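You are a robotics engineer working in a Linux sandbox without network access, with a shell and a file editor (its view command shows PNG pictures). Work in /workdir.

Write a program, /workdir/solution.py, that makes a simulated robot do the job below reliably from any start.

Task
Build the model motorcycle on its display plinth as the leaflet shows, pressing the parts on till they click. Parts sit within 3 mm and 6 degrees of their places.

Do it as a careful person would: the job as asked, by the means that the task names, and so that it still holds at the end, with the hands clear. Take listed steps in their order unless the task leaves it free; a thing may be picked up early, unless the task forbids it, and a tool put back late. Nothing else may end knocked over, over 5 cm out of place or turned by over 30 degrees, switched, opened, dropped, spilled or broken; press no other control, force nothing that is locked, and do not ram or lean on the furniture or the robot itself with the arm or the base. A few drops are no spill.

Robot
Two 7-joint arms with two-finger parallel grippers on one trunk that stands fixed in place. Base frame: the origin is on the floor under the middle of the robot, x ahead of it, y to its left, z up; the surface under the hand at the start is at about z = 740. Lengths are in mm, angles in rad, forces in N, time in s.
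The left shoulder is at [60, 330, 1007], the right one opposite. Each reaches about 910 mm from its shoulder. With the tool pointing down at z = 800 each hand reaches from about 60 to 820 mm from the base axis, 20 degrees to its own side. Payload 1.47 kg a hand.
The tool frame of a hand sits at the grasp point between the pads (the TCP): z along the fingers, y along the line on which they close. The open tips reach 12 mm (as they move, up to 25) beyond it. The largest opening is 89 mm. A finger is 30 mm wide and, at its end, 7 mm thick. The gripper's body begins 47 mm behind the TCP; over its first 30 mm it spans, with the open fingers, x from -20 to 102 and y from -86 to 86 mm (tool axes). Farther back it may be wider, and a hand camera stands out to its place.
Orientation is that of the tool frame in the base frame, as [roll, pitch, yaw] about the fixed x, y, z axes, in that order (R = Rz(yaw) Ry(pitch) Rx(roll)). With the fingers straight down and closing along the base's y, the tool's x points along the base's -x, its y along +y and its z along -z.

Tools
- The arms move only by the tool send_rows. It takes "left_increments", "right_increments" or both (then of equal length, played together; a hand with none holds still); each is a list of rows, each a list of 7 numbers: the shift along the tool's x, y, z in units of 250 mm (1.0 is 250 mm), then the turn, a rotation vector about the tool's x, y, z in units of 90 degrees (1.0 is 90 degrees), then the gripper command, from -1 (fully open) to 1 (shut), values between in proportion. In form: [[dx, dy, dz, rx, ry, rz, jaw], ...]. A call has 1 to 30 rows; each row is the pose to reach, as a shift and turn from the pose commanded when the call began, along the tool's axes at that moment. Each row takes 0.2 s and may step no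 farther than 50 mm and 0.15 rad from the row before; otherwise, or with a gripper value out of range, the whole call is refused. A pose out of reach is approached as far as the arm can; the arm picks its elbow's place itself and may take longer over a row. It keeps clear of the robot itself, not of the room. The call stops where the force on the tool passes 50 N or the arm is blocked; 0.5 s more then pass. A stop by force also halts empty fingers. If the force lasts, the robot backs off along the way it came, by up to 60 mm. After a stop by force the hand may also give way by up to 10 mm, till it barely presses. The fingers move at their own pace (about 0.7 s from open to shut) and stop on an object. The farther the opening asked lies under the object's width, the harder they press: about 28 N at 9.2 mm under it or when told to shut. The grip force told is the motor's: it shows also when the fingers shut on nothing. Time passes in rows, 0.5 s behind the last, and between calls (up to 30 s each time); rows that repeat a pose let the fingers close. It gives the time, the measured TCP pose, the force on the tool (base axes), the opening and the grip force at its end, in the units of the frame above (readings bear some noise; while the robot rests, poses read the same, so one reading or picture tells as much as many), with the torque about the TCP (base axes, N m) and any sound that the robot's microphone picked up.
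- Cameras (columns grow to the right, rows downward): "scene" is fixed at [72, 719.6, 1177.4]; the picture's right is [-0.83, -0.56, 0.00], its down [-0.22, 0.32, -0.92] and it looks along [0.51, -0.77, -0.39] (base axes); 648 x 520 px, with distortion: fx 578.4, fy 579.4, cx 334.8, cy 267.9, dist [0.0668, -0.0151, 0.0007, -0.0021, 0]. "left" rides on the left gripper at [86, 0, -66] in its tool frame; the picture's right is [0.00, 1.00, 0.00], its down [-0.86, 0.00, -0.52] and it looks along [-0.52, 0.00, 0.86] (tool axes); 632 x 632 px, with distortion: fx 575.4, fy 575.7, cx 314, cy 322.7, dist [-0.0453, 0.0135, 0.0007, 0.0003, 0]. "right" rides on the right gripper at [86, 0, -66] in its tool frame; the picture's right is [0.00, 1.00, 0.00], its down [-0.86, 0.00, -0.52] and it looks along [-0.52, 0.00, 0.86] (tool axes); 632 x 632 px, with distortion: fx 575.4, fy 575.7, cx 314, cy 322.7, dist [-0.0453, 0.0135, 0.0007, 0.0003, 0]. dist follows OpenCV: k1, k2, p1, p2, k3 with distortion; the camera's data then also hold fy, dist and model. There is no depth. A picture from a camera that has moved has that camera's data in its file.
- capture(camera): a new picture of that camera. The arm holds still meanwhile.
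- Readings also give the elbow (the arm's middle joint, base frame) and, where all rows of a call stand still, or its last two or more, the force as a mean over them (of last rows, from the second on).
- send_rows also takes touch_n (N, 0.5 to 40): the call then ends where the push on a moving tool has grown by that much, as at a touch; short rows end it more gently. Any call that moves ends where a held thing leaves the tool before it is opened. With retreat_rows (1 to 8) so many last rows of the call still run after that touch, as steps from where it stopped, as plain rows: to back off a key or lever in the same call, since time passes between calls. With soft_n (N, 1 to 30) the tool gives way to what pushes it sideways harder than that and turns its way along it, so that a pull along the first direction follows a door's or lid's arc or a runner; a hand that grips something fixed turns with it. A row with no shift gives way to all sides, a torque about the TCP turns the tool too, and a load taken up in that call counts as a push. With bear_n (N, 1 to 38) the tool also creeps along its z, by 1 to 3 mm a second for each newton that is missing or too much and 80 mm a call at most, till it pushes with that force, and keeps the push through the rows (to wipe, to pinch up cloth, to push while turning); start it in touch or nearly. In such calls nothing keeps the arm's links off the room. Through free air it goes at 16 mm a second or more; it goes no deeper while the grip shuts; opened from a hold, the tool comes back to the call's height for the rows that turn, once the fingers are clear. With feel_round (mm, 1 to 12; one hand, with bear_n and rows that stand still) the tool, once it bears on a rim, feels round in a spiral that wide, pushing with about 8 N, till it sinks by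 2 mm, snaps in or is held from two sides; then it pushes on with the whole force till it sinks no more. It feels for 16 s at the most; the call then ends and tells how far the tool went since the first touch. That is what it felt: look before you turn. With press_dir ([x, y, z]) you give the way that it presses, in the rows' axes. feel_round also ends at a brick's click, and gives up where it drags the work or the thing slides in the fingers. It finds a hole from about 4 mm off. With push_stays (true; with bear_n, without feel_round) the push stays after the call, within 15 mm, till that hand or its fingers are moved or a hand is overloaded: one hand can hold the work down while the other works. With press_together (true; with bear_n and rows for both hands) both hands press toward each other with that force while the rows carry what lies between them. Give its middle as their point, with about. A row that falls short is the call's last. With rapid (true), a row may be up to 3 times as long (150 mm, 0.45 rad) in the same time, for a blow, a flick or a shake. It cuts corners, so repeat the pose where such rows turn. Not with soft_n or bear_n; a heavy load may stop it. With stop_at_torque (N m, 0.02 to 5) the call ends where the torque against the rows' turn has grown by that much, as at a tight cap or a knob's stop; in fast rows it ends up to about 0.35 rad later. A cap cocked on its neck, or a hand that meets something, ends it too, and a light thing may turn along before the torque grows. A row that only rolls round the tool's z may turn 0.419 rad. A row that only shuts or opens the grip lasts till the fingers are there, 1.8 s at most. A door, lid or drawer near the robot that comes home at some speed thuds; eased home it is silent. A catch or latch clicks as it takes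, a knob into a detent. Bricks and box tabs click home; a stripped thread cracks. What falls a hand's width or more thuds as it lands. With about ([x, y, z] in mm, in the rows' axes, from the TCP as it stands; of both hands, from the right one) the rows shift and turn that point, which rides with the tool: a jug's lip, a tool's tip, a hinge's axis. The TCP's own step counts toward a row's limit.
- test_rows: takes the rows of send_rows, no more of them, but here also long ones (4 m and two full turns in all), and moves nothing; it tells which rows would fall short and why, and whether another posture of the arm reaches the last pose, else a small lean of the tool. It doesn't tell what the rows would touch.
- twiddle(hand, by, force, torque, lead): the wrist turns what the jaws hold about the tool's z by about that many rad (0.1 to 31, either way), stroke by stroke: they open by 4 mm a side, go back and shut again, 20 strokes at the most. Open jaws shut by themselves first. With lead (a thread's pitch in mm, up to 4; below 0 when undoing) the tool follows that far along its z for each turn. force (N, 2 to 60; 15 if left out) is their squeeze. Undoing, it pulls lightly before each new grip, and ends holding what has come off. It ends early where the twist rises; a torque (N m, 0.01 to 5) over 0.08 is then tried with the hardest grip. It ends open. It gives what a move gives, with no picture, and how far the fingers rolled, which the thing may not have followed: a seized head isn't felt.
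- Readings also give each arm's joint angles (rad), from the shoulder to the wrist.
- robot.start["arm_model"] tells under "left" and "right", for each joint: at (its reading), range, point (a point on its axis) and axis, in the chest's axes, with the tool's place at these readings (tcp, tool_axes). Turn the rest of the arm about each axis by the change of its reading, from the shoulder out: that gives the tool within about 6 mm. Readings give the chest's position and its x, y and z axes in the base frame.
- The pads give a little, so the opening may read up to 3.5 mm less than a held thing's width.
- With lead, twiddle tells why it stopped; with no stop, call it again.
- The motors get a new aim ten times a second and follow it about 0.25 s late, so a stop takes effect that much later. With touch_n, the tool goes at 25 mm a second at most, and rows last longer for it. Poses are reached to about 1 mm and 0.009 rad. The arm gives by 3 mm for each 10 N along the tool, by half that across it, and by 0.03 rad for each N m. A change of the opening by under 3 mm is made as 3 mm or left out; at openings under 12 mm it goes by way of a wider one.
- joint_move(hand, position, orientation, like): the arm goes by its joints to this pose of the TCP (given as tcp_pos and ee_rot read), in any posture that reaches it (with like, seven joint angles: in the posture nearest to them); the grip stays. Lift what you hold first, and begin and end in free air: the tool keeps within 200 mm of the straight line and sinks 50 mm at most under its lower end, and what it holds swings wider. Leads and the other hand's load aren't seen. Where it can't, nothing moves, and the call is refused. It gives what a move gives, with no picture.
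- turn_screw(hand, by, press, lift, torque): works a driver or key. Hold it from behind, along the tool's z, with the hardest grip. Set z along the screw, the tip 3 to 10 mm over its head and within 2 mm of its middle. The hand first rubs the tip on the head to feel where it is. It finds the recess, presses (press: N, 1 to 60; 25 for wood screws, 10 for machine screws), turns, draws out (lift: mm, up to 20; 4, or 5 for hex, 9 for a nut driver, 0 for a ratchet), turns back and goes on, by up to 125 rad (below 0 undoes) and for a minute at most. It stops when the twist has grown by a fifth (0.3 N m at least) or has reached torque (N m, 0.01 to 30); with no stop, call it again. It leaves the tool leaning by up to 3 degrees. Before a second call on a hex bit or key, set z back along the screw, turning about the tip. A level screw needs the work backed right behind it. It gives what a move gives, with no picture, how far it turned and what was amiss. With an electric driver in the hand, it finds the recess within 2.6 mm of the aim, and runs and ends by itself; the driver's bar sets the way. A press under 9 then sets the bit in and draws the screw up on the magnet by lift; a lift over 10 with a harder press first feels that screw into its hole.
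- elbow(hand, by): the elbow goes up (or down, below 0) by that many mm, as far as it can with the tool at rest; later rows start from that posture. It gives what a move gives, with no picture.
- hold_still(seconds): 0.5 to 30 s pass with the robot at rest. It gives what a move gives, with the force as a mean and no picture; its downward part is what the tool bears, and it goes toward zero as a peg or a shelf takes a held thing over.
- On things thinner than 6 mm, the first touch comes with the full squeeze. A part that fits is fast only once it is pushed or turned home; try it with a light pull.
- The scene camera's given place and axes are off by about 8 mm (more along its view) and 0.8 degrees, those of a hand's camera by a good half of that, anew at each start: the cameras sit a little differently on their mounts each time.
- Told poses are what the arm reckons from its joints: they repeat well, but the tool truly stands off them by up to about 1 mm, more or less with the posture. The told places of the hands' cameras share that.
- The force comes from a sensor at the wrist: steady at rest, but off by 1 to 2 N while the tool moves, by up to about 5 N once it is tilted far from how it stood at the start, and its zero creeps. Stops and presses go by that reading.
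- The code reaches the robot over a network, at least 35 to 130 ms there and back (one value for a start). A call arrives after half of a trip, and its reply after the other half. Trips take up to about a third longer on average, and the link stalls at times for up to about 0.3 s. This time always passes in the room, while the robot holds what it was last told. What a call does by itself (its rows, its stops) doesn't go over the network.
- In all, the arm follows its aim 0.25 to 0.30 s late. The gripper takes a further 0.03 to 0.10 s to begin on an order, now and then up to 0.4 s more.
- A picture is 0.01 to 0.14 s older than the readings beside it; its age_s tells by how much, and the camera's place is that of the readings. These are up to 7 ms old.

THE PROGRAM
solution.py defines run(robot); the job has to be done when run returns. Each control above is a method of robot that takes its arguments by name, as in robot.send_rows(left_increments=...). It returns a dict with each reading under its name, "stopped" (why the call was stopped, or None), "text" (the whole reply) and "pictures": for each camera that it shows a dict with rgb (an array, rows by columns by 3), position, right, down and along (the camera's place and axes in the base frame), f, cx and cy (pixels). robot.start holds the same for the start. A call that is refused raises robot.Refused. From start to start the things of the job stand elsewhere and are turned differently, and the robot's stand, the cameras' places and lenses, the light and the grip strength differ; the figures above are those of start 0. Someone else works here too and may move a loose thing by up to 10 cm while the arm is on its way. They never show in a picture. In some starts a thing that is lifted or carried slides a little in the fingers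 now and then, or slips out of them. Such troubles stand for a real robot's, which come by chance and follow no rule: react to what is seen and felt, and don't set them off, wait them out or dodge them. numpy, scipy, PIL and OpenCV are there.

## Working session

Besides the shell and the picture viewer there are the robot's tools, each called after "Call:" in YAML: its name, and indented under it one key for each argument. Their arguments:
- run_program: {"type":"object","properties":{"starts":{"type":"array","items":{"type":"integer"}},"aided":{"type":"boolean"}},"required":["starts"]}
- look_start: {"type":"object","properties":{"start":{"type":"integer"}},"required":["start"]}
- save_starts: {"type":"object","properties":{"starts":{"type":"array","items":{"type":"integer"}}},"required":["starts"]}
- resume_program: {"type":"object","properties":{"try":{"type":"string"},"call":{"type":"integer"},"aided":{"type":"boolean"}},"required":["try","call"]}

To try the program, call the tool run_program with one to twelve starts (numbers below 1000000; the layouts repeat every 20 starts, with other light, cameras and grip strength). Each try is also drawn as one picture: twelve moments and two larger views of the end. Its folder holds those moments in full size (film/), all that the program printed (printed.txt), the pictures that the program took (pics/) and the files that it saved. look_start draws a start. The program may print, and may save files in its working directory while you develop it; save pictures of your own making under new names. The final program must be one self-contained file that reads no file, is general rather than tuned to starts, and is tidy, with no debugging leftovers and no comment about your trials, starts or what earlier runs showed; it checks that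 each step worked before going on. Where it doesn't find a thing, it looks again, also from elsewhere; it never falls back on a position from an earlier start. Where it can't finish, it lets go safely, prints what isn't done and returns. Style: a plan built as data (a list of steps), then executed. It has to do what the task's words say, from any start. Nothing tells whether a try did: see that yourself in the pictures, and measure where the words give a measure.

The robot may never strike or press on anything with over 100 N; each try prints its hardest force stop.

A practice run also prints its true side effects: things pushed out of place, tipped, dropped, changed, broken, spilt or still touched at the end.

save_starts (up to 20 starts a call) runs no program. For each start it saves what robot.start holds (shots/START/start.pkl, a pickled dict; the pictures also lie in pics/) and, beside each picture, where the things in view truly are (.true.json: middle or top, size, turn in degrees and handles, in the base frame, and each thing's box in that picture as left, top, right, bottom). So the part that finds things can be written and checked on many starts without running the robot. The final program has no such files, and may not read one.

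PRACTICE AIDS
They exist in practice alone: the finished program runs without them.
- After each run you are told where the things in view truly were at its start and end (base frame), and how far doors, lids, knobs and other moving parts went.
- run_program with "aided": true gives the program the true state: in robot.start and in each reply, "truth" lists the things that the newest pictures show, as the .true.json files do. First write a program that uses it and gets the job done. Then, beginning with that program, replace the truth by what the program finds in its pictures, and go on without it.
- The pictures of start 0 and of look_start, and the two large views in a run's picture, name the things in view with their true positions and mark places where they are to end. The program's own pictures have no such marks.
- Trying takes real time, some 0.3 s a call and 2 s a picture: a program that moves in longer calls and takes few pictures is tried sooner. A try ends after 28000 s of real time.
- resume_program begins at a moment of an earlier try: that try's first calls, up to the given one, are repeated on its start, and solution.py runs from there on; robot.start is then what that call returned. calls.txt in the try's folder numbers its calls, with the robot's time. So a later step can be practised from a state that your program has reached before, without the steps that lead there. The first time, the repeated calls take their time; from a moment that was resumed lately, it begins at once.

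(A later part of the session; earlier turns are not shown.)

Call:
run_program:
  starts: [0,1,2,6,8,11]

```text
start 0: the program ran to its end; ended at 208 s after 114 calls; force stops 0; side effects: none; picture: runs/018_start0/film.png
truly, at the start (base frame, mm): wide wheel middle [680.0, 328.0, 799.0], turned -84.0 degrees; narrow wheel middle [751.0, -308.0, 799.0], turned -84.0 degrees; finned cylinder middle [502.0, -491.0, 753.0], turned -172.0 degrees; finned cylinder middle [505.0, -199.0, 765.0], turned -84.0 degrees; pillion pad middle [476.0, 265.0, 752.0], turned -84.0 degrees; leather pannier middle [402.0, 353.0, 764.0], turned -84.0 degrees; leather pannier middle [413.0, 258.0, 764.0], turned -84.0 degrees; main frame middle [521.0, 101.0, 796.0], turned -84.0 degrees; engine block middle [548.0, -104.0, 771.0], turned -84.0 degrees; twin exhaust middle [440.0, 72.0, 778.0], turned -84.0 degrees; frame backbone middle [609.0, -341.0, 785.0], turned -84.0 degrees; rear fender middle [565.0, 320.0, 776.0], turned -84.0 degrees; painted tank middle [461.0, -102.0, 760.0], turned -84.0 degrees; rider saddle middle [465.0, 364.0, 752.0], turned -84.0 degrees; front fork middle [682.0, -346.0, 807.0], turned -84.0 degrees; round headlamp middle [502.0, -285.0, 771.0], turned -84.0 degrees
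truly, at the end (base frame, mm): wide wheel middle [641.0, 139.0, 815.0], turned -84.0 degrees; narrow wheel middle [751.0, -308.0, 799.0], turned -84.0 degrees; finned cylinder middle [502.0, -491.0, 753.0], turned -172.0 degrees; finned cylinder middle [505.0, -199.0, 765.0], turned -84.0 degrees; pillion pad middle [476.0, 265.0, 752.0], turned -84.0 degrees; leather pannier middle [402.0, 353.0, 764.0], turned -84.0 degrees; leather pannier middle [413.0, 258.0, 764.0], turned -84.0 degrees; main frame middle [649.0, 33.0, 832.0], turned -84.0 degrees; engine block middle [656.0, 12.0, 812.0], turned -84.0 degrees; twin exhaust middle [440.0, 72.0, 778.0], turned -84.0 degrees; frame backbone middle [609.0, -341.0, 785.0], turned -84.0 degrees; rear fender middle [565.0, 320.0, 776.0], turned -84.0 degrees; painted tank middle [461.0, -102.0, 760.0], turned -84.0 degrees; rider saddle middle [465.0, 364.0, 752.0], turned -84.0 degrees; front fork middle [682.0, -346.0, 807.0], turned -84.0 degrees; round headlamp middle [502.0, -285.0, 771.0], turned -84.0 degrees
Not done: rear cylinder, front cylinder, exhaust, backbone, fender, saddle, tank, narrow wheel, fork, lamp, handlebar, right pannier, left pannier, pillion pad; there is no way to take the rear cylinder.

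start 1: the program ran to its end; ended at 576 s after 420 calls; force stops 0; side effects: none; picture: runs/018_start1/film.png
truly, at the start (base frame, mm): wide wheel middle [598.0, 208.0, 799.0], turned -86.0 degrees; narrow wheel middle [643.0, -430.0, 799.0], turned -86.0 degrees; finned cylinder middle [464.0, -307.0, 765.0], turned -86.0 degrees; finned cylinder middle [402.0, -311.0, 765.0], turned -86.0 degrees; pillion pad middle [392.0, 154.0, 752.0], turned -86.0 degrees; leather pannier middle [322.0, 244.0, 764.0], turned -86.0 degrees; leather pannier middle [329.0, 150.0, 764.0], turned -86.0 degrees; main frame middle [430.0, -12.0, 796.0], turned -86.0 degrees; engine block middle [449.0, -218.0, 771.0], turned -86.0 degrees; twin exhaust middle [348.0, -38.0, 778.0], turned -86.0 degrees; frame backbone middle [499.0, -458.0, 785.0], turned -86.0 degrees; rear fender middle [483.0, 205.0, 776.0], turned -86.0 degrees; painted tank middle [362.0, -213.0, 760.0], turned -86.0 degrees; rider saddle middle [385.0, 253.0, 752.0], turned -86.0 degrees; front fork middle [572.0, -465.0, 807.0], turned -86.0 degrees; round headlamp middle [395.0, -397.0, 771.0], turned -86.0 degrees
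truly, at the end (base frame, mm): wide wheel middle [553.0, 20.0, 815.0], turned -86.0 degrees; narrow wheel middle [571.0, -251.0, 815.0], turned -86.0 degrees; finned cylinder middle [561.0, -103.0, 843.0], turned -86.0 degrees; finned cylinder middle [564.0, -147.0, 843.0], turned -89.0 degrees; pillion pad middle [553.0, 12.0, 883.0], turned -86.0 degrees; leather pannier middle [513.0, 22.0, 844.0], turned -86.0 degrees; leather pannier middle [592.0, 27.0, 844.0], turned -86.0 degrees; main frame middle [557.0, -86.0, 832.0], turned -86.0 degrees; engine block middle [562.0, -107.0, 812.0], turned -86.0 degrees; twin exhaust middle [530.0, -75.0, 818.0], turned -86.0 degrees; frame backbone middle [563.0, -126.0, 886.0], turned -86.0 degrees; rear fender middle [553.0, 19.0, 853.0], turned -86.0 degrees; painted tank middle [563.0, -137.0, 898.0], turned -86.0 degrees; rider saddle middle [557.0, -49.0, 871.0], turned -86.0 degrees; front fork middle [571.0, -240.0, 865.0], turned -86.0 degrees; round headlamp middle [570.0, -228.0, 903.0], turned -85.0 degrees
The motorcycle is built.

start 2: the program ran to its end; ended at 260 s after 202 calls; force stops 0; side effects: none; picture: runs/018_start2/film.png
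truly, at the start (base frame, mm): wide wheel middle [662.0, 174.0, 799.0], turned -93.0 degrees; narrow wheel middle [623.0, -465.0, 799.0], turned -93.0 degrees; finned cylinder middle [462.0, -319.0, 765.0], turned -93.0 degrees; finned cylinder middle [400.0, -316.0, 765.0], turned -93.0 degrees; pillion pad middle [450.0, 147.0, 752.0], turned -93.0 degrees; leather pannier middle [393.0, 246.0, 764.0], turned -93.0 degrees; leather pannier middle [387.0, 151.0, 764.0], turned -93.0 degrees; main frame middle [467.0, -22.0, 796.0], turned -93.0 degrees; engine block middle [458.0, -229.0, 771.0], turned -93.0 degrees; twin exhaust middle [382.0, -38.0, 778.0], turned -93.0 degrees; frame backbone middle [477.0, -474.0, 785.0], turned -93.0 degrees; rear fender middle [547.0, 185.0, 776.0], turned -93.0 degrees; painted tank middle [373.0, -213.0, 760.0], turned -93.0 degrees; rider saddle middle [456.0, 246.0, 752.0], turned -93.0 degrees; front fork middle [529.0, -484.0, 767.0], turned 26.0 degrees; round headlamp middle [382.0, -400.0, 771.0], turned -93.0 degrees
truly, at the end (base frame, mm): wide wheel middle [590.0, -6.0, 815.0], turned -93.0 degrees; pillion pad middle [450.0, 147.0, 752.0], turned -93.0 degrees; rear fender middle [453.0, 26.0, 776.0], turned -93.0 degrees; rider saddle middle [456.0, 246.0, 752.0], turned -93.0 degrees; front fork middle [529.0, -484.0, 767.0], turned 26.0 degrees; round headlamp middle [382.0, -400.0, 771.0], turned -93.0 degrees; pullback handlebar middle [380.0, -503.0, 778.0], turned -93.0 degrees; long project board middle [508.0, -137.0, 799.0], turned -93.0 degrees
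Not done: fender, saddle, tank, narrow wheel, fork, lamp, handlebar, right pannier, left pannier, pillion pad; joint_move was refused: it found no way there; nothing moved.

start 6: the program ran to its end; ended at 618 s after 465 calls; force stops 0; side effects: none; picture: runs/018_start6/film.png
truly, at the start (base frame, mm): wide wheel middle [639.0, 373.0, 799.0], turned -12.0 degrees; narrow wheel middle [632.0, -414.0, 799.0], turned 86.0 degrees; finned cylinder middle [455.0, -208.0, 765.0], turned -89.0 degrees; finned cylinder middle [393.0, -209.0, 765.0], turned -89.0 degrees; pillion pad middle [407.0, 256.0, 752.0], turned -89.0 degrees; leather pannier middle [342.0, 350.0, 764.0], turned -89.0 degrees; leather pannier middle [344.0, 255.0, 764.0], turned -89.0 degrees; main frame middle [437.0, 89.0, 796.0], turned -89.0 degrees; engine block middle [444.0, -118.0, 771.0], turned -89.0 degrees; twin exhaust middle [354.0, 67.0, 778.0], turned -89.0 degrees; frame backbone middle [483.0, -360.0, 785.0], turned -89.0 degrees; rear fender middle [501.0, 302.0, 776.0], turned -89.0 degrees; painted tank middle [358.0, -109.0, 760.0], turned -89.0 degrees; rider saddle middle [405.0, 355.0, 752.0], turned -89.0 degrees; front fork middle [555.0, -371.0, 807.0], turned -89.0 degrees; round headlamp middle [381.0, -294.0, 771.0], turned -89.0 degrees
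truly, at the end (base frame, mm): wide wheel middle [561.0, 115.0, 815.0], turned -89.0 degrees; narrow wheel middle [566.0, -157.0, 815.0], turned 91.0 degrees; finned cylinder middle [564.0, -9.0, 843.0], turned -91.0 degrees; finned cylinder middle [564.0, -54.0, 843.0], turned -92.0 degrees; pillion pad middle [562.0, 105.0, 883.0], turned -89.0 degrees; leather pannier middle [522.0, 118.0, 844.0], turned -90.0 degrees; leather pannier middle [602.0, 119.0, 844.0], turned -89.0 degrees; main frame middle [560.0, 8.0, 832.0], turned -89.0 degrees; engine block middle [565.0, -14.0, 812.0], turned -89.0 degrees; twin exhaust middle [534.0, 20.0, 818.0], turned -89.0 degrees; frame backbone middle [564.0, -32.0, 886.0], turned -89.0 degrees; rear fender middle [562.0, 112.0, 853.0], turned -89.0 degrees; painted tank middle [564.0, -44.0, 898.0], turned -89.0 degrees; rider saddle middle [563.0, 44.0, 871.0], turned -89.0 degrees; front fork middle [565.0, -147.0, 865.0], turned -89.0 degrees; round headlamp middle [565.0, -134.0, 903.0], turned -89.0 degrees
The motorcycle is built.

start 8: the program ran to its end; ended at 1222 s after 510 calls; force stops 0; side effects: none; picture: runs/018_start8/film.png
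truly, at the start (base frame, mm): wide wheel middle [626.0, 376.0, 799.0], turned -85.0 degrees; narrow wheel middle [685.0, -261.0, 799.0], turned -85.0 degrees; finned cylinder middle [504.0, -142.0, 765.0], turned -85.0 degrees; finned cylinder middle [442.0, -148.0, 765.0], turned -85.0 degrees; pillion pad middle [420.0, 317.0, 752.0], turned -85.0 degrees; leather pannier middle [349.0, 406.0, 764.0], turned -85.0 degrees; leather pannier middle [358.0, 311.0, 764.0], turned -85.0 degrees; main frame middle [463.0, 152.0, 796.0], turned -85.0 degrees; engine block middle [486.0, -53.0, 771.0], turned -85.0 degrees; twin exhaust middle [382.0, 124.0, 778.0], turned -85.0 degrees; frame backbone middle [569.0, -351.0, 753.0], turned 92.0 degrees; rear fender middle [511.0, 370.0, 776.0], turned -85.0 degrees; painted tank middle [400.0, -51.0, 760.0], turned -85.0 degrees; rider saddle middle [411.0, 416.0, 752.0], turned -85.0 degrees; front fork middle [616.0, -298.0, 807.0], turned -85.0 degrees; round headlamp middle [437.0, -234.0, 771.0], turned -85.0 degrees
truly, at the end (base frame, mm): wide wheel middle [580.0, 187.0, 816.0], turned -84.0 degrees; narrow wheel middle [686.0, -261.0, 799.0], turned -85.0 degrees; finned cylinder middle [504.0, -142.0, 765.0], turned -85.0 degrees; finned cylinder middle [442.0, -148.0, 765.0], turned -85.0 degrees; pillion pad middle [420.0, 317.0, 752.0], turned -85.0 degrees; leather pannier middle [349.0, 406.0, 764.0], turned -85.0 degrees; leather pannier middle [358.0, 311.0, 764.0], turned -85.0 degrees; main frame middle [523.0, 9.0, 806.0], turned -87.0 degrees; engine block middle [486.0, -53.0, 771.0], turned -85.0 degrees; twin exhaust middle [382.0, 124.0, 778.0], turned -85.0 degrees; frame backbone middle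 [569.0, -351.0, 753.0], turned 92.0 degrees; rear fender middle [511.0, 370.0, 776.0], turned -85.0 degrees; painted tank middle [400.0, -51.0, 760.0], turned -85.0 degrees; rider saddle middle [411.0, 416.0, 752.0], turned -85.0 degrees; front fork middle [616.0, -298.0, 807.0], turned -85.0 degrees; round headlamp middle [437.0, -234.0, 771.0], turned -85.0 degrees
Not done: frame, engine, rear cylinder, front cylinder, exhaust, backbone, fender, saddle, tank, narrow wheel, fork, lamp, handlebar, right pannier, left pannier, pillion pad; the frame is nowhere to be seen.

start 11: the program ran to its end; ended at 480 s after 345 calls; force stops 0; side effects: none; picture: runs/018_start11/film.png
truly, at the start (base frame, mm): wide wheel middle [537.0, 342.0, 799.0], turned -89.0 degrees; narrow wheel middle [547.0, -298.0, 799.0], turned -89.0 degrees; finned cylinder middle [375.0, -166.0, 765.0], turned -89.0 degrees; finned cylinder middle [313.0, -167.0, 765.0], turned -89.0 degrees; pillion pad middle [327.0, 299.0, 752.0], turned -89.0 degrees; leather pannier middle [263.0, 392.0, 764.0], turned -89.0 degrees; leather pannier middle [264.0, 297.0, 764.0], turned -89.0 degrees; main frame middle [357.0, 131.0, 796.0], turned -89.0 degrees; engine block middle [365.0, -76.0, 771.0], turned -89.0 degrees; twin exhaust middle [274.0, 109.0, 778.0], turned -89.0 degrees; frame backbone middle [403.0, -318.0, 785.0], turned -89.0 degrees; rear fender middle [422.0, 344.0, 776.0], turned -89.0 degrees; painted tank middle [278.0, -66.0, 760.0], turned -89.0 degrees; rider saddle middle [326.0, 398.0, 752.0], turned -89.0 degrees; front fork middle [475.0, -329.0, 807.0], turned -89.0 degrees; round headlamp middle [301.0, -252.0, 771.0], turned -89.0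 degrees
truly, at the end (base frame, mm): wide wheel middle [481.0, 157.0, 815.0], turned -89.0 degrees; narrow wheel middle [485.0, -116.0, 815.0], turned -89.0 degrees; finned cylinder middle [483.0, 33.0, 843.0], turned -91.0 degrees; finned cylinder middle [484.0, -12.0, 843.0], turned -86.0 degrees; pillion pad middle [328.0, 298.0, 752.0], turned -89.0 degrees; leather pannier middle [263.0, 392.0, 764.0], turned -89.0 degrees; leather pannier middle [265.0, 297.0, 764.0], turned -89.0 degrees; main frame middle [480.0, 51.0, 832.0], turned -90.0 degrees; engine block middle [484.0, 29.0, 812.0], turned -89.0 degrees; twin exhaust middle [453.0, 63.0, 818.0], turned -90.0 degrees; frame backbone middle [483.0, 10.0, 886.0], turned -89.0 degrees; rear fender middle [482.0, 155.0, 853.0], turned -89.0 degrees; painted tank middle [483.0, -1.0, 898.0], turned -89.0 degrees; rider saddle middle [483.0, 87.0, 871.0], turned -90.0 degrees; round headlamp middle [343.0, -189.0, 759.0], turned 171.0 degrees; pullback handlebar middle [309.0, -355.0, 778.0], turned -89.0 degrees
Not done: lamp, handlebar, right pannier, left pannier, pillion pad; there is no way to take the lamp.
```

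```bash
cd /workdir && grep -v "push\|== saved" runs/018_start1/log.txt | cut -c1-170 | head -230
```

```text
0 0s board left None [ 561.77 -112.64  740.47    0.12    0.16  -85.71] 0.9 887 0.65
0 0s board right None [ 558.02 -118.28  744.95   -0.29    0.15  -85.97] 0.91 718 0.73
11 18s cal right [ 0.64  2.82 -0.18 -0.12  0.36  0.16] [ 560.71 -115.03  745.48   -0.04    0.1   -86.04]
22 35s cal left [ 0.68  4.2  -8.97  0.18 -0.4   0.11] [ 559.89 -114.45  745.62   -0.11    0.08  -86.1 ]
22 35s survey {'wide wheel': ((0.85), 334), 'frame': ((0.91), 4389), 'engine': ((0.83), 1406), 'rear cylinder': ((0.88), 710), 'front cylinder': ((0.84), 708), 'exhaust':
22 35s ##### wide wheel 0
24 39s laid left cost 0.0 [ 0.24 -0.19  0.08  0.01 -0.    0.05] 0.92
27 43s grasped 29.9 29 28.4 [-0.21 -0.31  0.53 -0.01 -0.15  0.28]
30 46s inhand [-0.36 -0.49 -0.02 -0.47  0.38  0.09] 0.77 plinth [-0.34  0.6   0.06] 0.89
30 46s at [ 1.12  0.2  35.19  0.49  0.35 -0.04]
32 48s inhand [-0.18 -0.04 -0.06 -0.08  0.34  0.04] 0.8 plinth [-0.59  0.47  0.03] 0.91
32 48s at [-0.84  0.43 24.29  0.06  0.42 -0.11]
33 48s height [-1.05  0.15 21.99 -0.06  0.42  0.  ] [0. 0. 0.]
34 51s height [ 0.46  0.44 -0.11 -0.06 -0.04  0.  ] [-0.11 -0.1   1.1 ]
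36 53s height [ 0.65  0.55 -0.11  0.17 -0.15 -0.11] [-0.28 -1.3   8.5 ]
36 53s height [ 0.65  0.55 -0.11  0.17 -0.15 -0.11] [-0.28 -1.3   8.5 ]
40 56s after [ 0.71  0.33 -0.44  0.15  0.08  0.06] 0.79 plinth [-0.76  0.54  0.05]
40 56s ##### frame 0
44 67s laid right cost 0.0 [-0.03 -0.03 -0.03  0.01 -0.07 -0.05] 0.88
47 72s grasped 47.6 47.6 27.6 [-0.18  0.17 -0.08 -0.12  0.22  0.39]
50 75s inhand [ 0.36  0.2   0.04 -0.18 -0.13  0.06] 0.8 plinth [ 0.2   0.01 -0.07] 0.87
50 75s at [-1.82  1.38 77.03  0.13 -0.12  0.01]
52 77s inhand [ 0.02  0.02  0.05 -0.11 -0.1  -0.08] 0.82 plinth [ 0.45 -0.26 -0.01] 0.87
52 77s at [-0.47 -0.39 16.79  0.21 -0.15  0.02]
53 78s height [-0.12  0.39 15.6   0.21 -0.15  0.02] [0. 0. 0.]
54 80s height [-0.44  0.3   1.51 -0.02  0.14  0.07] [-2.55  0.78 -0.1 ]
56 82s height [-0.49  0.91  1.3   0.21 -0.15 -0.04] [-0.65 -0.67  8.9 ]
56 82s height [-0.49  0.91  1.3   0.21 -0.15 -0.04] [-0.65 -0.67  8.9 ]
59 84s    call send_rows {} {'heard': 'snap'}
63 89s after [-0.14 -0.01 -0.61  0.2  -0.04  0.05] 0.84 plinth [ 0.52  0.09 -0.02]
63 89s ##### engine 0
65 91s laid right cost 0.0 [ 0.05 -0.06 -0.03 -0.03  0.01  0.02] 0.78
68 96s grasped 46.0 46 27.9 [ 0.2   0.47 -0.26  0.3  -0.28 -0.27]
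71 100s inhand [ 0.05  0.45 -0.   -0.35 -0.01 -0.25] 0.77 plinth [ 0.16 -0.2   0.01] 0.89
71 100s at [ 0.11  0.86 88.35  0.66  0.07  0.2 ]
73 102s inhand [-0.1   0.02  0.01 -0.16 -0.19 -0.09] 0.76 plinth [-0.03 -0.09  0.02] 0.9
73 102s at [ 0.83 -0.18 14.94  0.06 -0.03  0.16]
74 103s height [ 0.06  0.08 12.63  0.06 -0.09 -0.3 ] [0. 0. 0.]
75 104s height [ 0.01  0.53  2.13  0.06 -0.09  0.1 ] [-0.07  0.4   0.8 ]
77 106s height [-0.13  0.76  1.74  0.46 -0.03  0.1 ] [ 0.98 -1.79  9.  ]
77 106s height [-0.13  0.76  1.74  0.46 -0.03  0.1 ] [ 0.98 -1.79  9.  ]
81 110s    call send_rows {} {'heard': 'snap'}
85 115s after [ 0.21 -0.04  0.69 -0.13 -0.09  0.06] 0.8 plinth [-0.21 -0.16  0.03]
85 115s ##### rear cylinder 0
87 118s laid right cost 0.0 [ 0.47  0.29 -0.    0.02  0.04  0.02] 0.79
90 122s grasped 26.5 27.6 28.0 [ 0.7   0.11  0.2  -0.17  0.04  0.29]
93 126s inhand [ 0.06  0.19  0.95 -0.09 -2.68 -0.02] 0.79 plinth [ 0.2  -0.05  0.04] 0.89
93 126s at [ 1.23 -0.   35.3   0.05 -2.26  0.25]
95 127s inhand [ 0.01 -0.03 -0.01 -0.39 -0.11 -0.03] 0.8 plinth [ 0.24 -0.12  0.03] 0.86
95 127s at [ 0.32  0.07 16.98  0.33 -0.38  0.22]
96 128s height [ 0.31  0.19 14.44  0.34  0.13 -0.32] [0. 0. 0.]
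97 129s height [ 0.92  1.15 10.91 -0.22  0.25 -0.24] [-0.3   0.02 -0.1 ]
99 131s height [ 1.53  0.42  9.68  0.25  0.25 -0.27] [-0.75  0.74  7.6 ]
99 131s height [ 1.53  0.42  9.68  0.25  0.25 -0.27] [-0.75  0.74  7.6 ]
100 132s TROUBLE the rear cylinder missed its pegs
100 132s ##### rear cylinder 1
102 134s inhand [ 0.01  0.03  0.02  0.02 -0.12  0.01] 0.81 plinth [ 0.29 -0.17  0.06] 0.9
102 134s at [ 0.56  0.35 34.55 -0.26 -0.19 -0.18]
104 135s inhand [-0.01 -0.    0.02 -0.22 -0.06  0.03] 0.81 plinth [0.1  0.02 0.05] 0.86
104 135s at [-0.    0.23 17.09  0.67 -0.09  0.04]
105 136s height [ 0.61 -0.17 14.93 -0.02  0.09 -0.19] [0. 0. 0.]
106 137s height [-0.53 -0.57 11.73 -0.13  0.09 -0.18] [-0.38  0.33  0.4 ]
108 139s height [-0.5  -0.58 11.73 -0.02  0.03  0.08] [-2.66  0.58  7.6 ]
110 145s    call send_rows {'bear_n': 10, 'feel_round': 3} {'stopped': 'stopped in row 3 (right hand): it sank and bears again, or is held from two sides; the commanded p
110 145s height [ 2.45  0.66  0.01  1.07 -1.    0.3 ] [0.01 0.2  0.9 ]
113 148s after [ 0.27 -0.09  0.7  -0.21 -0.45 -0.09] 0.84 plinth [0.59 0.06 0.04]
113 148s ##### front cylinder 0
115 151s laid right cost 0.0 [ 0.13  0.14 -0.01  0.01  0.05 -0.19] 0.8
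118 156s grasped 26.5 27.6 27.9 [ 0.55  0.15 -0.11  0.3   0.42  0.17]
121 159s inhand [ 0.74  0.2   0.03 -0.25 -0.3  -0.05] 0.81 plinth [-0.01 -0.06  0.03] 0.86
121 159s at [-6.3  -0.04 49.34  0.3  -0.3   0.35]
123 161s inhand [-0.32 -0.12  0.37 -0.36 -0.7  -0.06] 0.81 plinth [-0.17 -0.    0.09] 0.91
123 161s at [ 0.68 -0.51 16.24  0.39 -0.83 -0.27]
124 162s height [ 0.56  0.97 15.4  -0.06  0.14  0.01] [0. 0. 0.]
125 163s height [0.26 0.11 0.13 0.06 0.14 0.01] [0.96 0.83 0.6 ]
126 164s height [0.24 0.2  0.   0.17 0.08 0.01] [ 3.71 -1.48  7.69]
126 164s height [0.24 0.2  0.   0.17 0.08 0.01] [ 3.71 -1.48  7.69]
130 168s after [ 0.46 -0.14  0.14 -0.24  0.5   0.05] 0.78 plinth [-0.09 -0.16  0.04]
130 168s ##### exhaust 0
132 173s laid right cost 0.0 [-0.04  0.08 -0.01 -0.05  0.03  0.01] 0.67
135 177s grasped 5.7 5.8 26.7 [-0.42 -0.14 -0.43  0.2   0.49  0.19]
138 180s inhand [ 1.46  0.08 -0.74  0.88 -0.32 -0.21] 0.84 plinth [ 0.35 -0.   -0.06] 0.91
138 180s at [-1.27  0.6  86.97 -0.17  0.68  0.32]
140 183s inhand [ 0.73  0.14 -0.81 -0.06 -0.1  -0.27] 0.84 plinth [ 0.49  0.06 -0.05] 0.74
140 183s at [ 0.57  0.63 16.65 -0.05 -0.11  0.58]
141 184s height [ 0.8   0.5   8.05 -0.05 -0.11  0.06] [0. 0. 0.]
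142 185s height [ 0.64  0.37  3.95  0.06 -0.14 -0.23] [0.47 0.97 1.1 ]
144 187s height [ 0.46  0.8   2.8  -0.14  0.21 -0.34] [ 1.43 -0.7  10.1 ]
144 187s height [ 0.46  0.8   2.8  -0.14  0.21 -0.34] [ 1.43 -0.7  10.1 ]
146 189s    call send_rows {} {'heard': 'snap'}
150 193s after [-0.17 -0.03 -0.54  0.9   0.49  0.92] 0.62 plinth [ 0.38 -0.17 -0.04]
150 193s ##### backbone 0
153 200s laid right cost 0.0 [ 0.11  0.12  0.03  0.01 -0.03 -0.05] 0.89
156 204s grasped 14.0 14 27.8 [ 0.88 -0.39 -0.43 -0.06  0.14 -0.37]
159 208s inhand [ 0.37 -0.46 -0.01 -0.79 -0.17 -0.23] 0.84 plinth [ 0.25 -0.31  0.1 ] 0.92
159 208s at [-0.49  1.06 33.51  0.62 -0.12 -0.02]
161 209s inhand [ 0.01 -0.1   0.07 -0.28 -0.07 -0.05] 0.86 plinth [ 0.1  -0.17  0.17] 0.89
161 209s at [ 0.71  0.44 15.65  0.42 -0.48 -0.03]
162 210s height [-0.47 -0.05  7.99  0.13  0.15 -0.03] [0. 0. 0.]
163 212s height [ 0.34  0.11  0.47  0.13  0.04 -0.03] [-0.66  0.55  0.6 ]
163 212s height [ 0.34  0.11  0.47  0.13  0.04 -0.03] [-0.66  0.55  0.6 ]
163 212s height [ 0.34  0.11  0.47  0.13  0.04 -0.03] [-0.66  0.55  0.6 ]
168 217s    call send_rows {} {'heard': 'snap'}
172 221s after [-0.14 -0.07  0.17  0.04  0.41 -0.06] 0.83 plinth [ 0.01 -0.03  0.13]
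172 221s ##### fender 0
175 227s laid left cost 0.0 [ 0.34  0.05  0.01 -0.03  0.02  0.02] 0.85
178 231s grasped 35.9 36 28.3 [-0.73  0.13  0.51  0.06 -0.13  0.18]
181 235s inhand [-0.09 -0.05 -0.16 -0.13 -0.03 -0.03] 0.81 plinth [0.06 0.21 0.08] 0.93
181 235s at [ 0.44 -0.19 59.6  -0.01 -0.02 -0.08]
183 236s inhand [-0.2   0.02  0.06  0.01  0.09  0.02] 0.83 plinth [-0.5   0.24  0.07] 0.93
183 236s at [ 0.39  1.13 15.79  0.49  0.03  0.42]
184 238s height [-0.02 -0.45  8.2  -0.03  0.14 -0.04] [0. 0. 0.]
185 239s height [ 0.51 -0.04  0.69  0.08  0.03 -0.04] [0.85 0.64 0.8 ]
185 239s height [ 0.51 -0.04  0.69  0.08  0.03 -0.04] [0.85 0.64 0.8 ]
185 239s height [ 0.51 -0.04  0.69  0.08  0.03 -0.04] [0.85 0.64 0.8 ]
191 245s    call send_rows {} {'heard': 'snap'}
196 250s after [ 0.17  0.14 -0.23  0.03  0.05 -0.07] 0.83 plinth [-0.19  0.42  0.1 ]
196 250s ##### saddle 0
198 253s laid left cost 0.0 [ 0.4   0.12 -0.    0.    0.03 -0.05] 0.93
201 258s grasped 49.9 50 28.6 [ 0.28 -0.41 -0.55 -0.03  0.16  0.09]
204 262s inhand [-0.4  -0.33  0.14  0.18 -0.43  0.1 ] 0.83 plinth [0.1  0.39 0.09] 0.89
204 262s at [-1.21  0.23 35.09 -0.04 -0.61 -0.08]
206 263s inhand [-0.02 -0.02  0.06 -0.02 -0.02 -0.07] 0.84 plinth [0.12 0.43 0.05] 0.83
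206 263s at [-0.23 -0.02 16.18  0.23 -0.1   0.54]
207 265s height [ 0.57 -0.27  7.74 -0.3   0.13  0.03] [0. 0. 0.]
208 266s height [ 0.01  0.08  1.35 -0.3   0.07  0.03] [0.41 0.17 0.9 ]
208 266s height [ 0.01  0.08  1.35 -0.3   0.07  0.03] [0.41 0.17 0.9 ]
208 266s height [ 0.01  0.08  1.35 -0.3   0.07  0.03] [0.41 0.17 0.9 ]
211 269s    call send_rows {} {'heard': 'snap'}
216 274s after [ 0.11 -0.09  0.34  0.02  0.45 -0.12] 0.81 plinth [-0.01  0.79  0.05]
216 274s ##### tank 0
219 281s laid right cost 0.0 [ 0.05  0.13 -0.04  0.07 -0.1  -0.38] 0.78
222 286s grasped 55.6 55 27.3 [-0.3  -0.29  0.46 -0.21  0.07  0.08]
225 289s slid? 0.6
225 289s inhand [ 0.66 -0.01 -0.5  -0.03  0.55  0.34] 0.6 plinth [-0.17  0.01  0.02] 0.92
225 289s at [-0.54  1.59 46.73  0.07  0.54 -0.33]
227 292s inhand [ 0.18 -0.   -0.08 -0.13 -0.07 -0.14] 0.62 plinth [ 0.01 -0.12  0.08] 0.93
227 292s at [-0.62 -0.01 16.28  0.11 -0.08  0.15]
228 293s height [ 0.28 -0.07  8.48  0.11 -0.08  0.15] [0. 0. 0.]
229 294s height [-0.96  0.15  1.01  0.11  0.1   0.03] [-0.49  0.13  0.8 ]
229 294s height [-0.96  0.15  1.01  0.11  0.1   0.03] [-0.49  0.13  0.8 ]
229 294s height [-0.96  0.15  1.01  0.11  0.1   0.03] [-0.49  0.13  0.8 ]
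232 297s    call send_rows {} {'heard': 'snap'}
236 302s after [-0.43  0.23  0.07  0.5  -1.12  0.18] 0.88 plinth [ 0.28 -0.04  0.04]
236 302s ##### narrow wheel 0
238 305s laid right cost 0.0 [ 0.21 -0.14  0.02 -0.   -0.   -0.05] 0.93
241 310s grasped 23.7 23.2 28.4 [ 0.74  0.1  -0.38  0.   -0.04  0.04]
244 313s inhand [-0.32  0.29 -0.23  0.2   0.6   0.12] 0.87 plinth [-0.    0.25 -0.03] 0.9
244 313s at [ 10.74  -1.08 123.66  -0.2    0.6    0.07]
246 315s inhand [ 0.02 -0.06 -0.06 -0.23 -0.02  0.01] 0.9 plinth [-0.32  0.44 -0.03] 0.95
246 315s at [ 7.56 -0.03 24.04  0.09 -0.01  0.06]
247 316s height [ 6.    0.81 23.15  0.21 -0.07  0.18] [0. 0. 0.]
248 319s height [ 0.57  0.37 -0.56  0.09  0.04 -0.34] [-0.11 -0.1   1.3 ]
249 320s height [ 0.56  0.5  -0.56  0.21  0.04 -0.34] [ 0.34 -0.84  7.9 ]
249 320s height [ 0.56  0.5  -0.56  0.21  0.04 -0.34] [ 0.34 -0.84  7.9 ]
253 323s after [ 1.   -0.27 -0.7   0.08  0.01  0.1 ] 0.91 plinth [-0.11  0.12 -0.06]
253 323s ##### fork 0
255 326s laid right cost 0.0 [ 0.02 -0.07  0.02 -0.05  0.06 -0.05] 0.76
258 331s grasped 45.5 46 27.9 [ 0.1  -0.43  0.28  0.08 -0.07 -0.08]
261 335s inhand [-0.19 -0.27  0.43 -0.1  -0.15 -0.11] 0.76 plinth [-0.24 -0.32  0.01] 0.92
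261 335s at [ 0.68 -0.07 74.89 -0.1  -0.02  0.13]
263 336s inhand [ 0.09 -0.03 -0.04 -0.1  -0.06  0.04] 0.77 plinth [-0.71 -0.16  0.  ] 0.87
263 336s at [ 1.31  0.3  13.64  0.16 -0.04  0.12]
264 338s height [-0.19 -0.15 11.44  0.04 -0.04 -0.34] [0. 0. 0.]
265 339s height [ 0.66  0.84  3.04  0.1  -0.04  0.12] [-0.13 -0.49 -0.  ]
267 341s height [ 0.52  0.71 -0.46  0.27 -0.04  0.12] [ 1.44 -0.92  8.7 ]
267 341s height [ 0.52  0.71 -0.46  0.27 -0.04  0.12] [ 1.44 -0.92  8.7 ]
271 345s after [ 0.17 -0.15  0.41 -0.14 -0.    0.12] 0.83 plinth [-0.32 -0.14  0.06]
277 358s touch [-0.43 -0.25 -1.13  0.   -0.3   0.45]
282 366s touch [-0.42 -0.17  0.46  0.07 -0.33  0.29]
283 368s steady [-0.41 -2.75 24.99]
287 372s    call send_rows {} {'heard': 'snap'}
290 379s ##### lamp 0
293 388s laid right cost 0.0 [-0.07  0.19  0.03  0.    0.   -0.21] 0.6
296 393s grasped 27.6 28 28.1 [-1.12  0.54  0.14 -0.    0.07 -0.1 ]
299 397s inhand [0.39 0.59 0.06 0.13 0.07 0.08] 0.83 plinth [-0.03 -0.    0.08] 0.92
299 397s at [ 0.13  0.82 45.   -0.13 -0.13 -0.32]
301 398s inhand [ 0.02  0.02 -0.02 -0.1   0.03  0.05] 0.83 plinth [-0.19 -0.36  0.22] 0.89
301 398s at [ 0.48  0.36 16.62 -0.02 -0.11 -0.34]
302 399s height [ 0.58  0.22  7.52 -0.02 -0.11  0.  ] [0. 0. 0.]
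303 401s height [-0.68  0.64  0.89  0.04  0.41  0.  ] [ 0.5  -0.04  0.6 ]
303 401s height [-0.68  0.64  0.89  0.04  0.41  0.  ] [ 0.5  -0.04  0.6 ]
303 401s height [-0.68  0.64  0.89  0.04  0.41  0.  ] [ 0.5  -0.04  0.6 ]
306 404s after [-0.48  0.68  1.12  1.18  0.12 -0.13] 0.85 plinth [-0.35 -0.02  0.13]
311 412s touch [ 0.01  0.11 -1.09 -0.01  0.01  0.1 ]
316 420s touch [-0.7  -0.06  0.46 -0.05  0.14 -0.17]
317 422s steady [-0.99 -3.91 24.89]
322 427s    call send_rows {} {'heard': 'snap'}
325 434s ##### handlebar 0
328 443s laid right cost 0.0 [0.16 0.21 0.04 0.02 0.01 0.02] 0.75
331 448s grasped 10.4 10.4 28.2 [ 0.26  0.33  0.09  0.03 -0.04  0.22]
334 452s inhand [ 0.41  0.71 -0.1   0.61  0.17 -0.05] 0.77 plinth [-0.21  0.5   0.09] 0.81
334 452s at [-0.71 -1.7  34.6   0.05  0.17  0.29]
336 453s inhand [ 0.02  0.08 -0.04  0.02 -0.05 -0.11] 0.78 plinth [-0.06  0.7   0.07] 0.79
336 453s at [-0.34 -0.22 15.13  0.04  0.33  0.47]
337 454s height [-0.35 -0.12  8.63 -0.02 -0.3  -0.27] [0. 0. 0.]
338 456s height [ 0.25  0.49  0.63  0.1   0.27 -0.27] [ 0.09 -0.11  1.1 ]
338 456s height [ 0.25  0.49  0.63  0.1   0.27 -0.27] [ 0.09 -0.11  1.1 ]
338 456s height [ 0.25  0.49  0.63  0.1   0.27 -0.27] [ 0.09 -0.11  1.1 ]
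341 458s after [ 1.09  1.    2.27  2.1  -3.89 -0.57] 0.75 plinth [0.09 0.65 0.09]
346 467s touch [ 0.38 -1.29 -1.42 -0.33 -0.1   0.05]
351 475s touch [-0.32 -0.19  0.56  0.12  0.09  0.31]
352 477s steady [-2.23 -4.53 24.59]
359 484s    call send_rows {} {'heard': 'snap'}
362 491s ##### right pannier 0
365 498s laid left cost 0.0 [ 0.44  0.36 -0.09 -0.03  0.   -0.11] 0.79
368 503s grasped 55.9 56.8 27.2 [-0.72  0.27 -0.38  0.42 -0.28 -0.02]
373 515s inhand [-1.01  0.08 -0.31  0.08  1.41  0.01] 0.82 plinth [-0.03  0.71 -0.22] 0.89
373 515s at [ 1.48 -0.68 59.91 -1.01 -0.22  0.51]
375 517s inhand [ 0.13  0.12 -0.18  0.13  0.1   0.01] 0.77 plinth [ 0.12  0.94 -0.27] 0.79
375 517s at [-0.06 -0.97 15.71 -0.42  0.    0.14]
376 518s height [-0.94 -0.07  7.75 -0.02 -0.05 -0.38] [0. 0. 0.]
377 519s height [-0.05 -0.09 -0.05  0.04 -0.11  0.13] [0.33 0.38 0.8 ]
378 520s height [-0.05  0.01 -0.15  0.04 -0.11  0.13] [-2.65 -2.04  8.2 ]
378 520s height [-0.05  0.01 -0.15  0.04 -0.11  0.13] [-2.65 -2.04  8.2 ]
382 524s after [-0.17 -0.12 -0.19 -0.78  0.03  0.07] 0.78 plinth [-0.    0.61 -0.25]
382 524s ##### left pannier 0
385 531s laid left cost 0.0 [ 0.48  0.63 -0.07  0.04  0.    0.01] 0.78
388 536s grasped 55.9 56.8 27.5 [-0.33 -0.37 -0.64  0.11  0.07 -0.11]
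391 540s inhand [-0.62 -0.36 -0.09  0.21  1.64  0.28] 0.76 plinth [0.11 1.35 0.  ] 0.69
391 540s at [ 0.15 -1.07 51.04  1.42 -0.05 -0.81]
393 542s inhand [ 0.22 -0.12 -0.26 -0.12  0.02 -0.03] 0.78 plinth [0.12 1.78 0.1 ] 0.63
393 542s at [-0.56  0.4  15.74  0.29  0.04  0.22]
394 543s height [ 0.7   0.21  8.47 -0.06  0.21 -0.24] [0. 0. 0.]
395 544s height [ 0.09  0.3  -0.13 -0.05 -0.2   0.23] [-0.29  0.12  0.7 ]
397 546s height [-0.05  0.14 -0.37  0.35 -0.2   0.17] [1.65 0.66 8.1 ]
397 546s height [-0.05  0.14 -0.37  0.35 -0.2   0.17] [1.65 0.66 8.1 ]
401 550s after [-0.2   0.77  0.03  1.14  0.11  0.82] 0.77 plinth [0.4  1.62 0.  ]
401 550s ##### pillion pad 0
403 554s laid left cost 0.0 [ 0.12  0.69  0.02 -0.   -0.01 -0.09] 0.93
```

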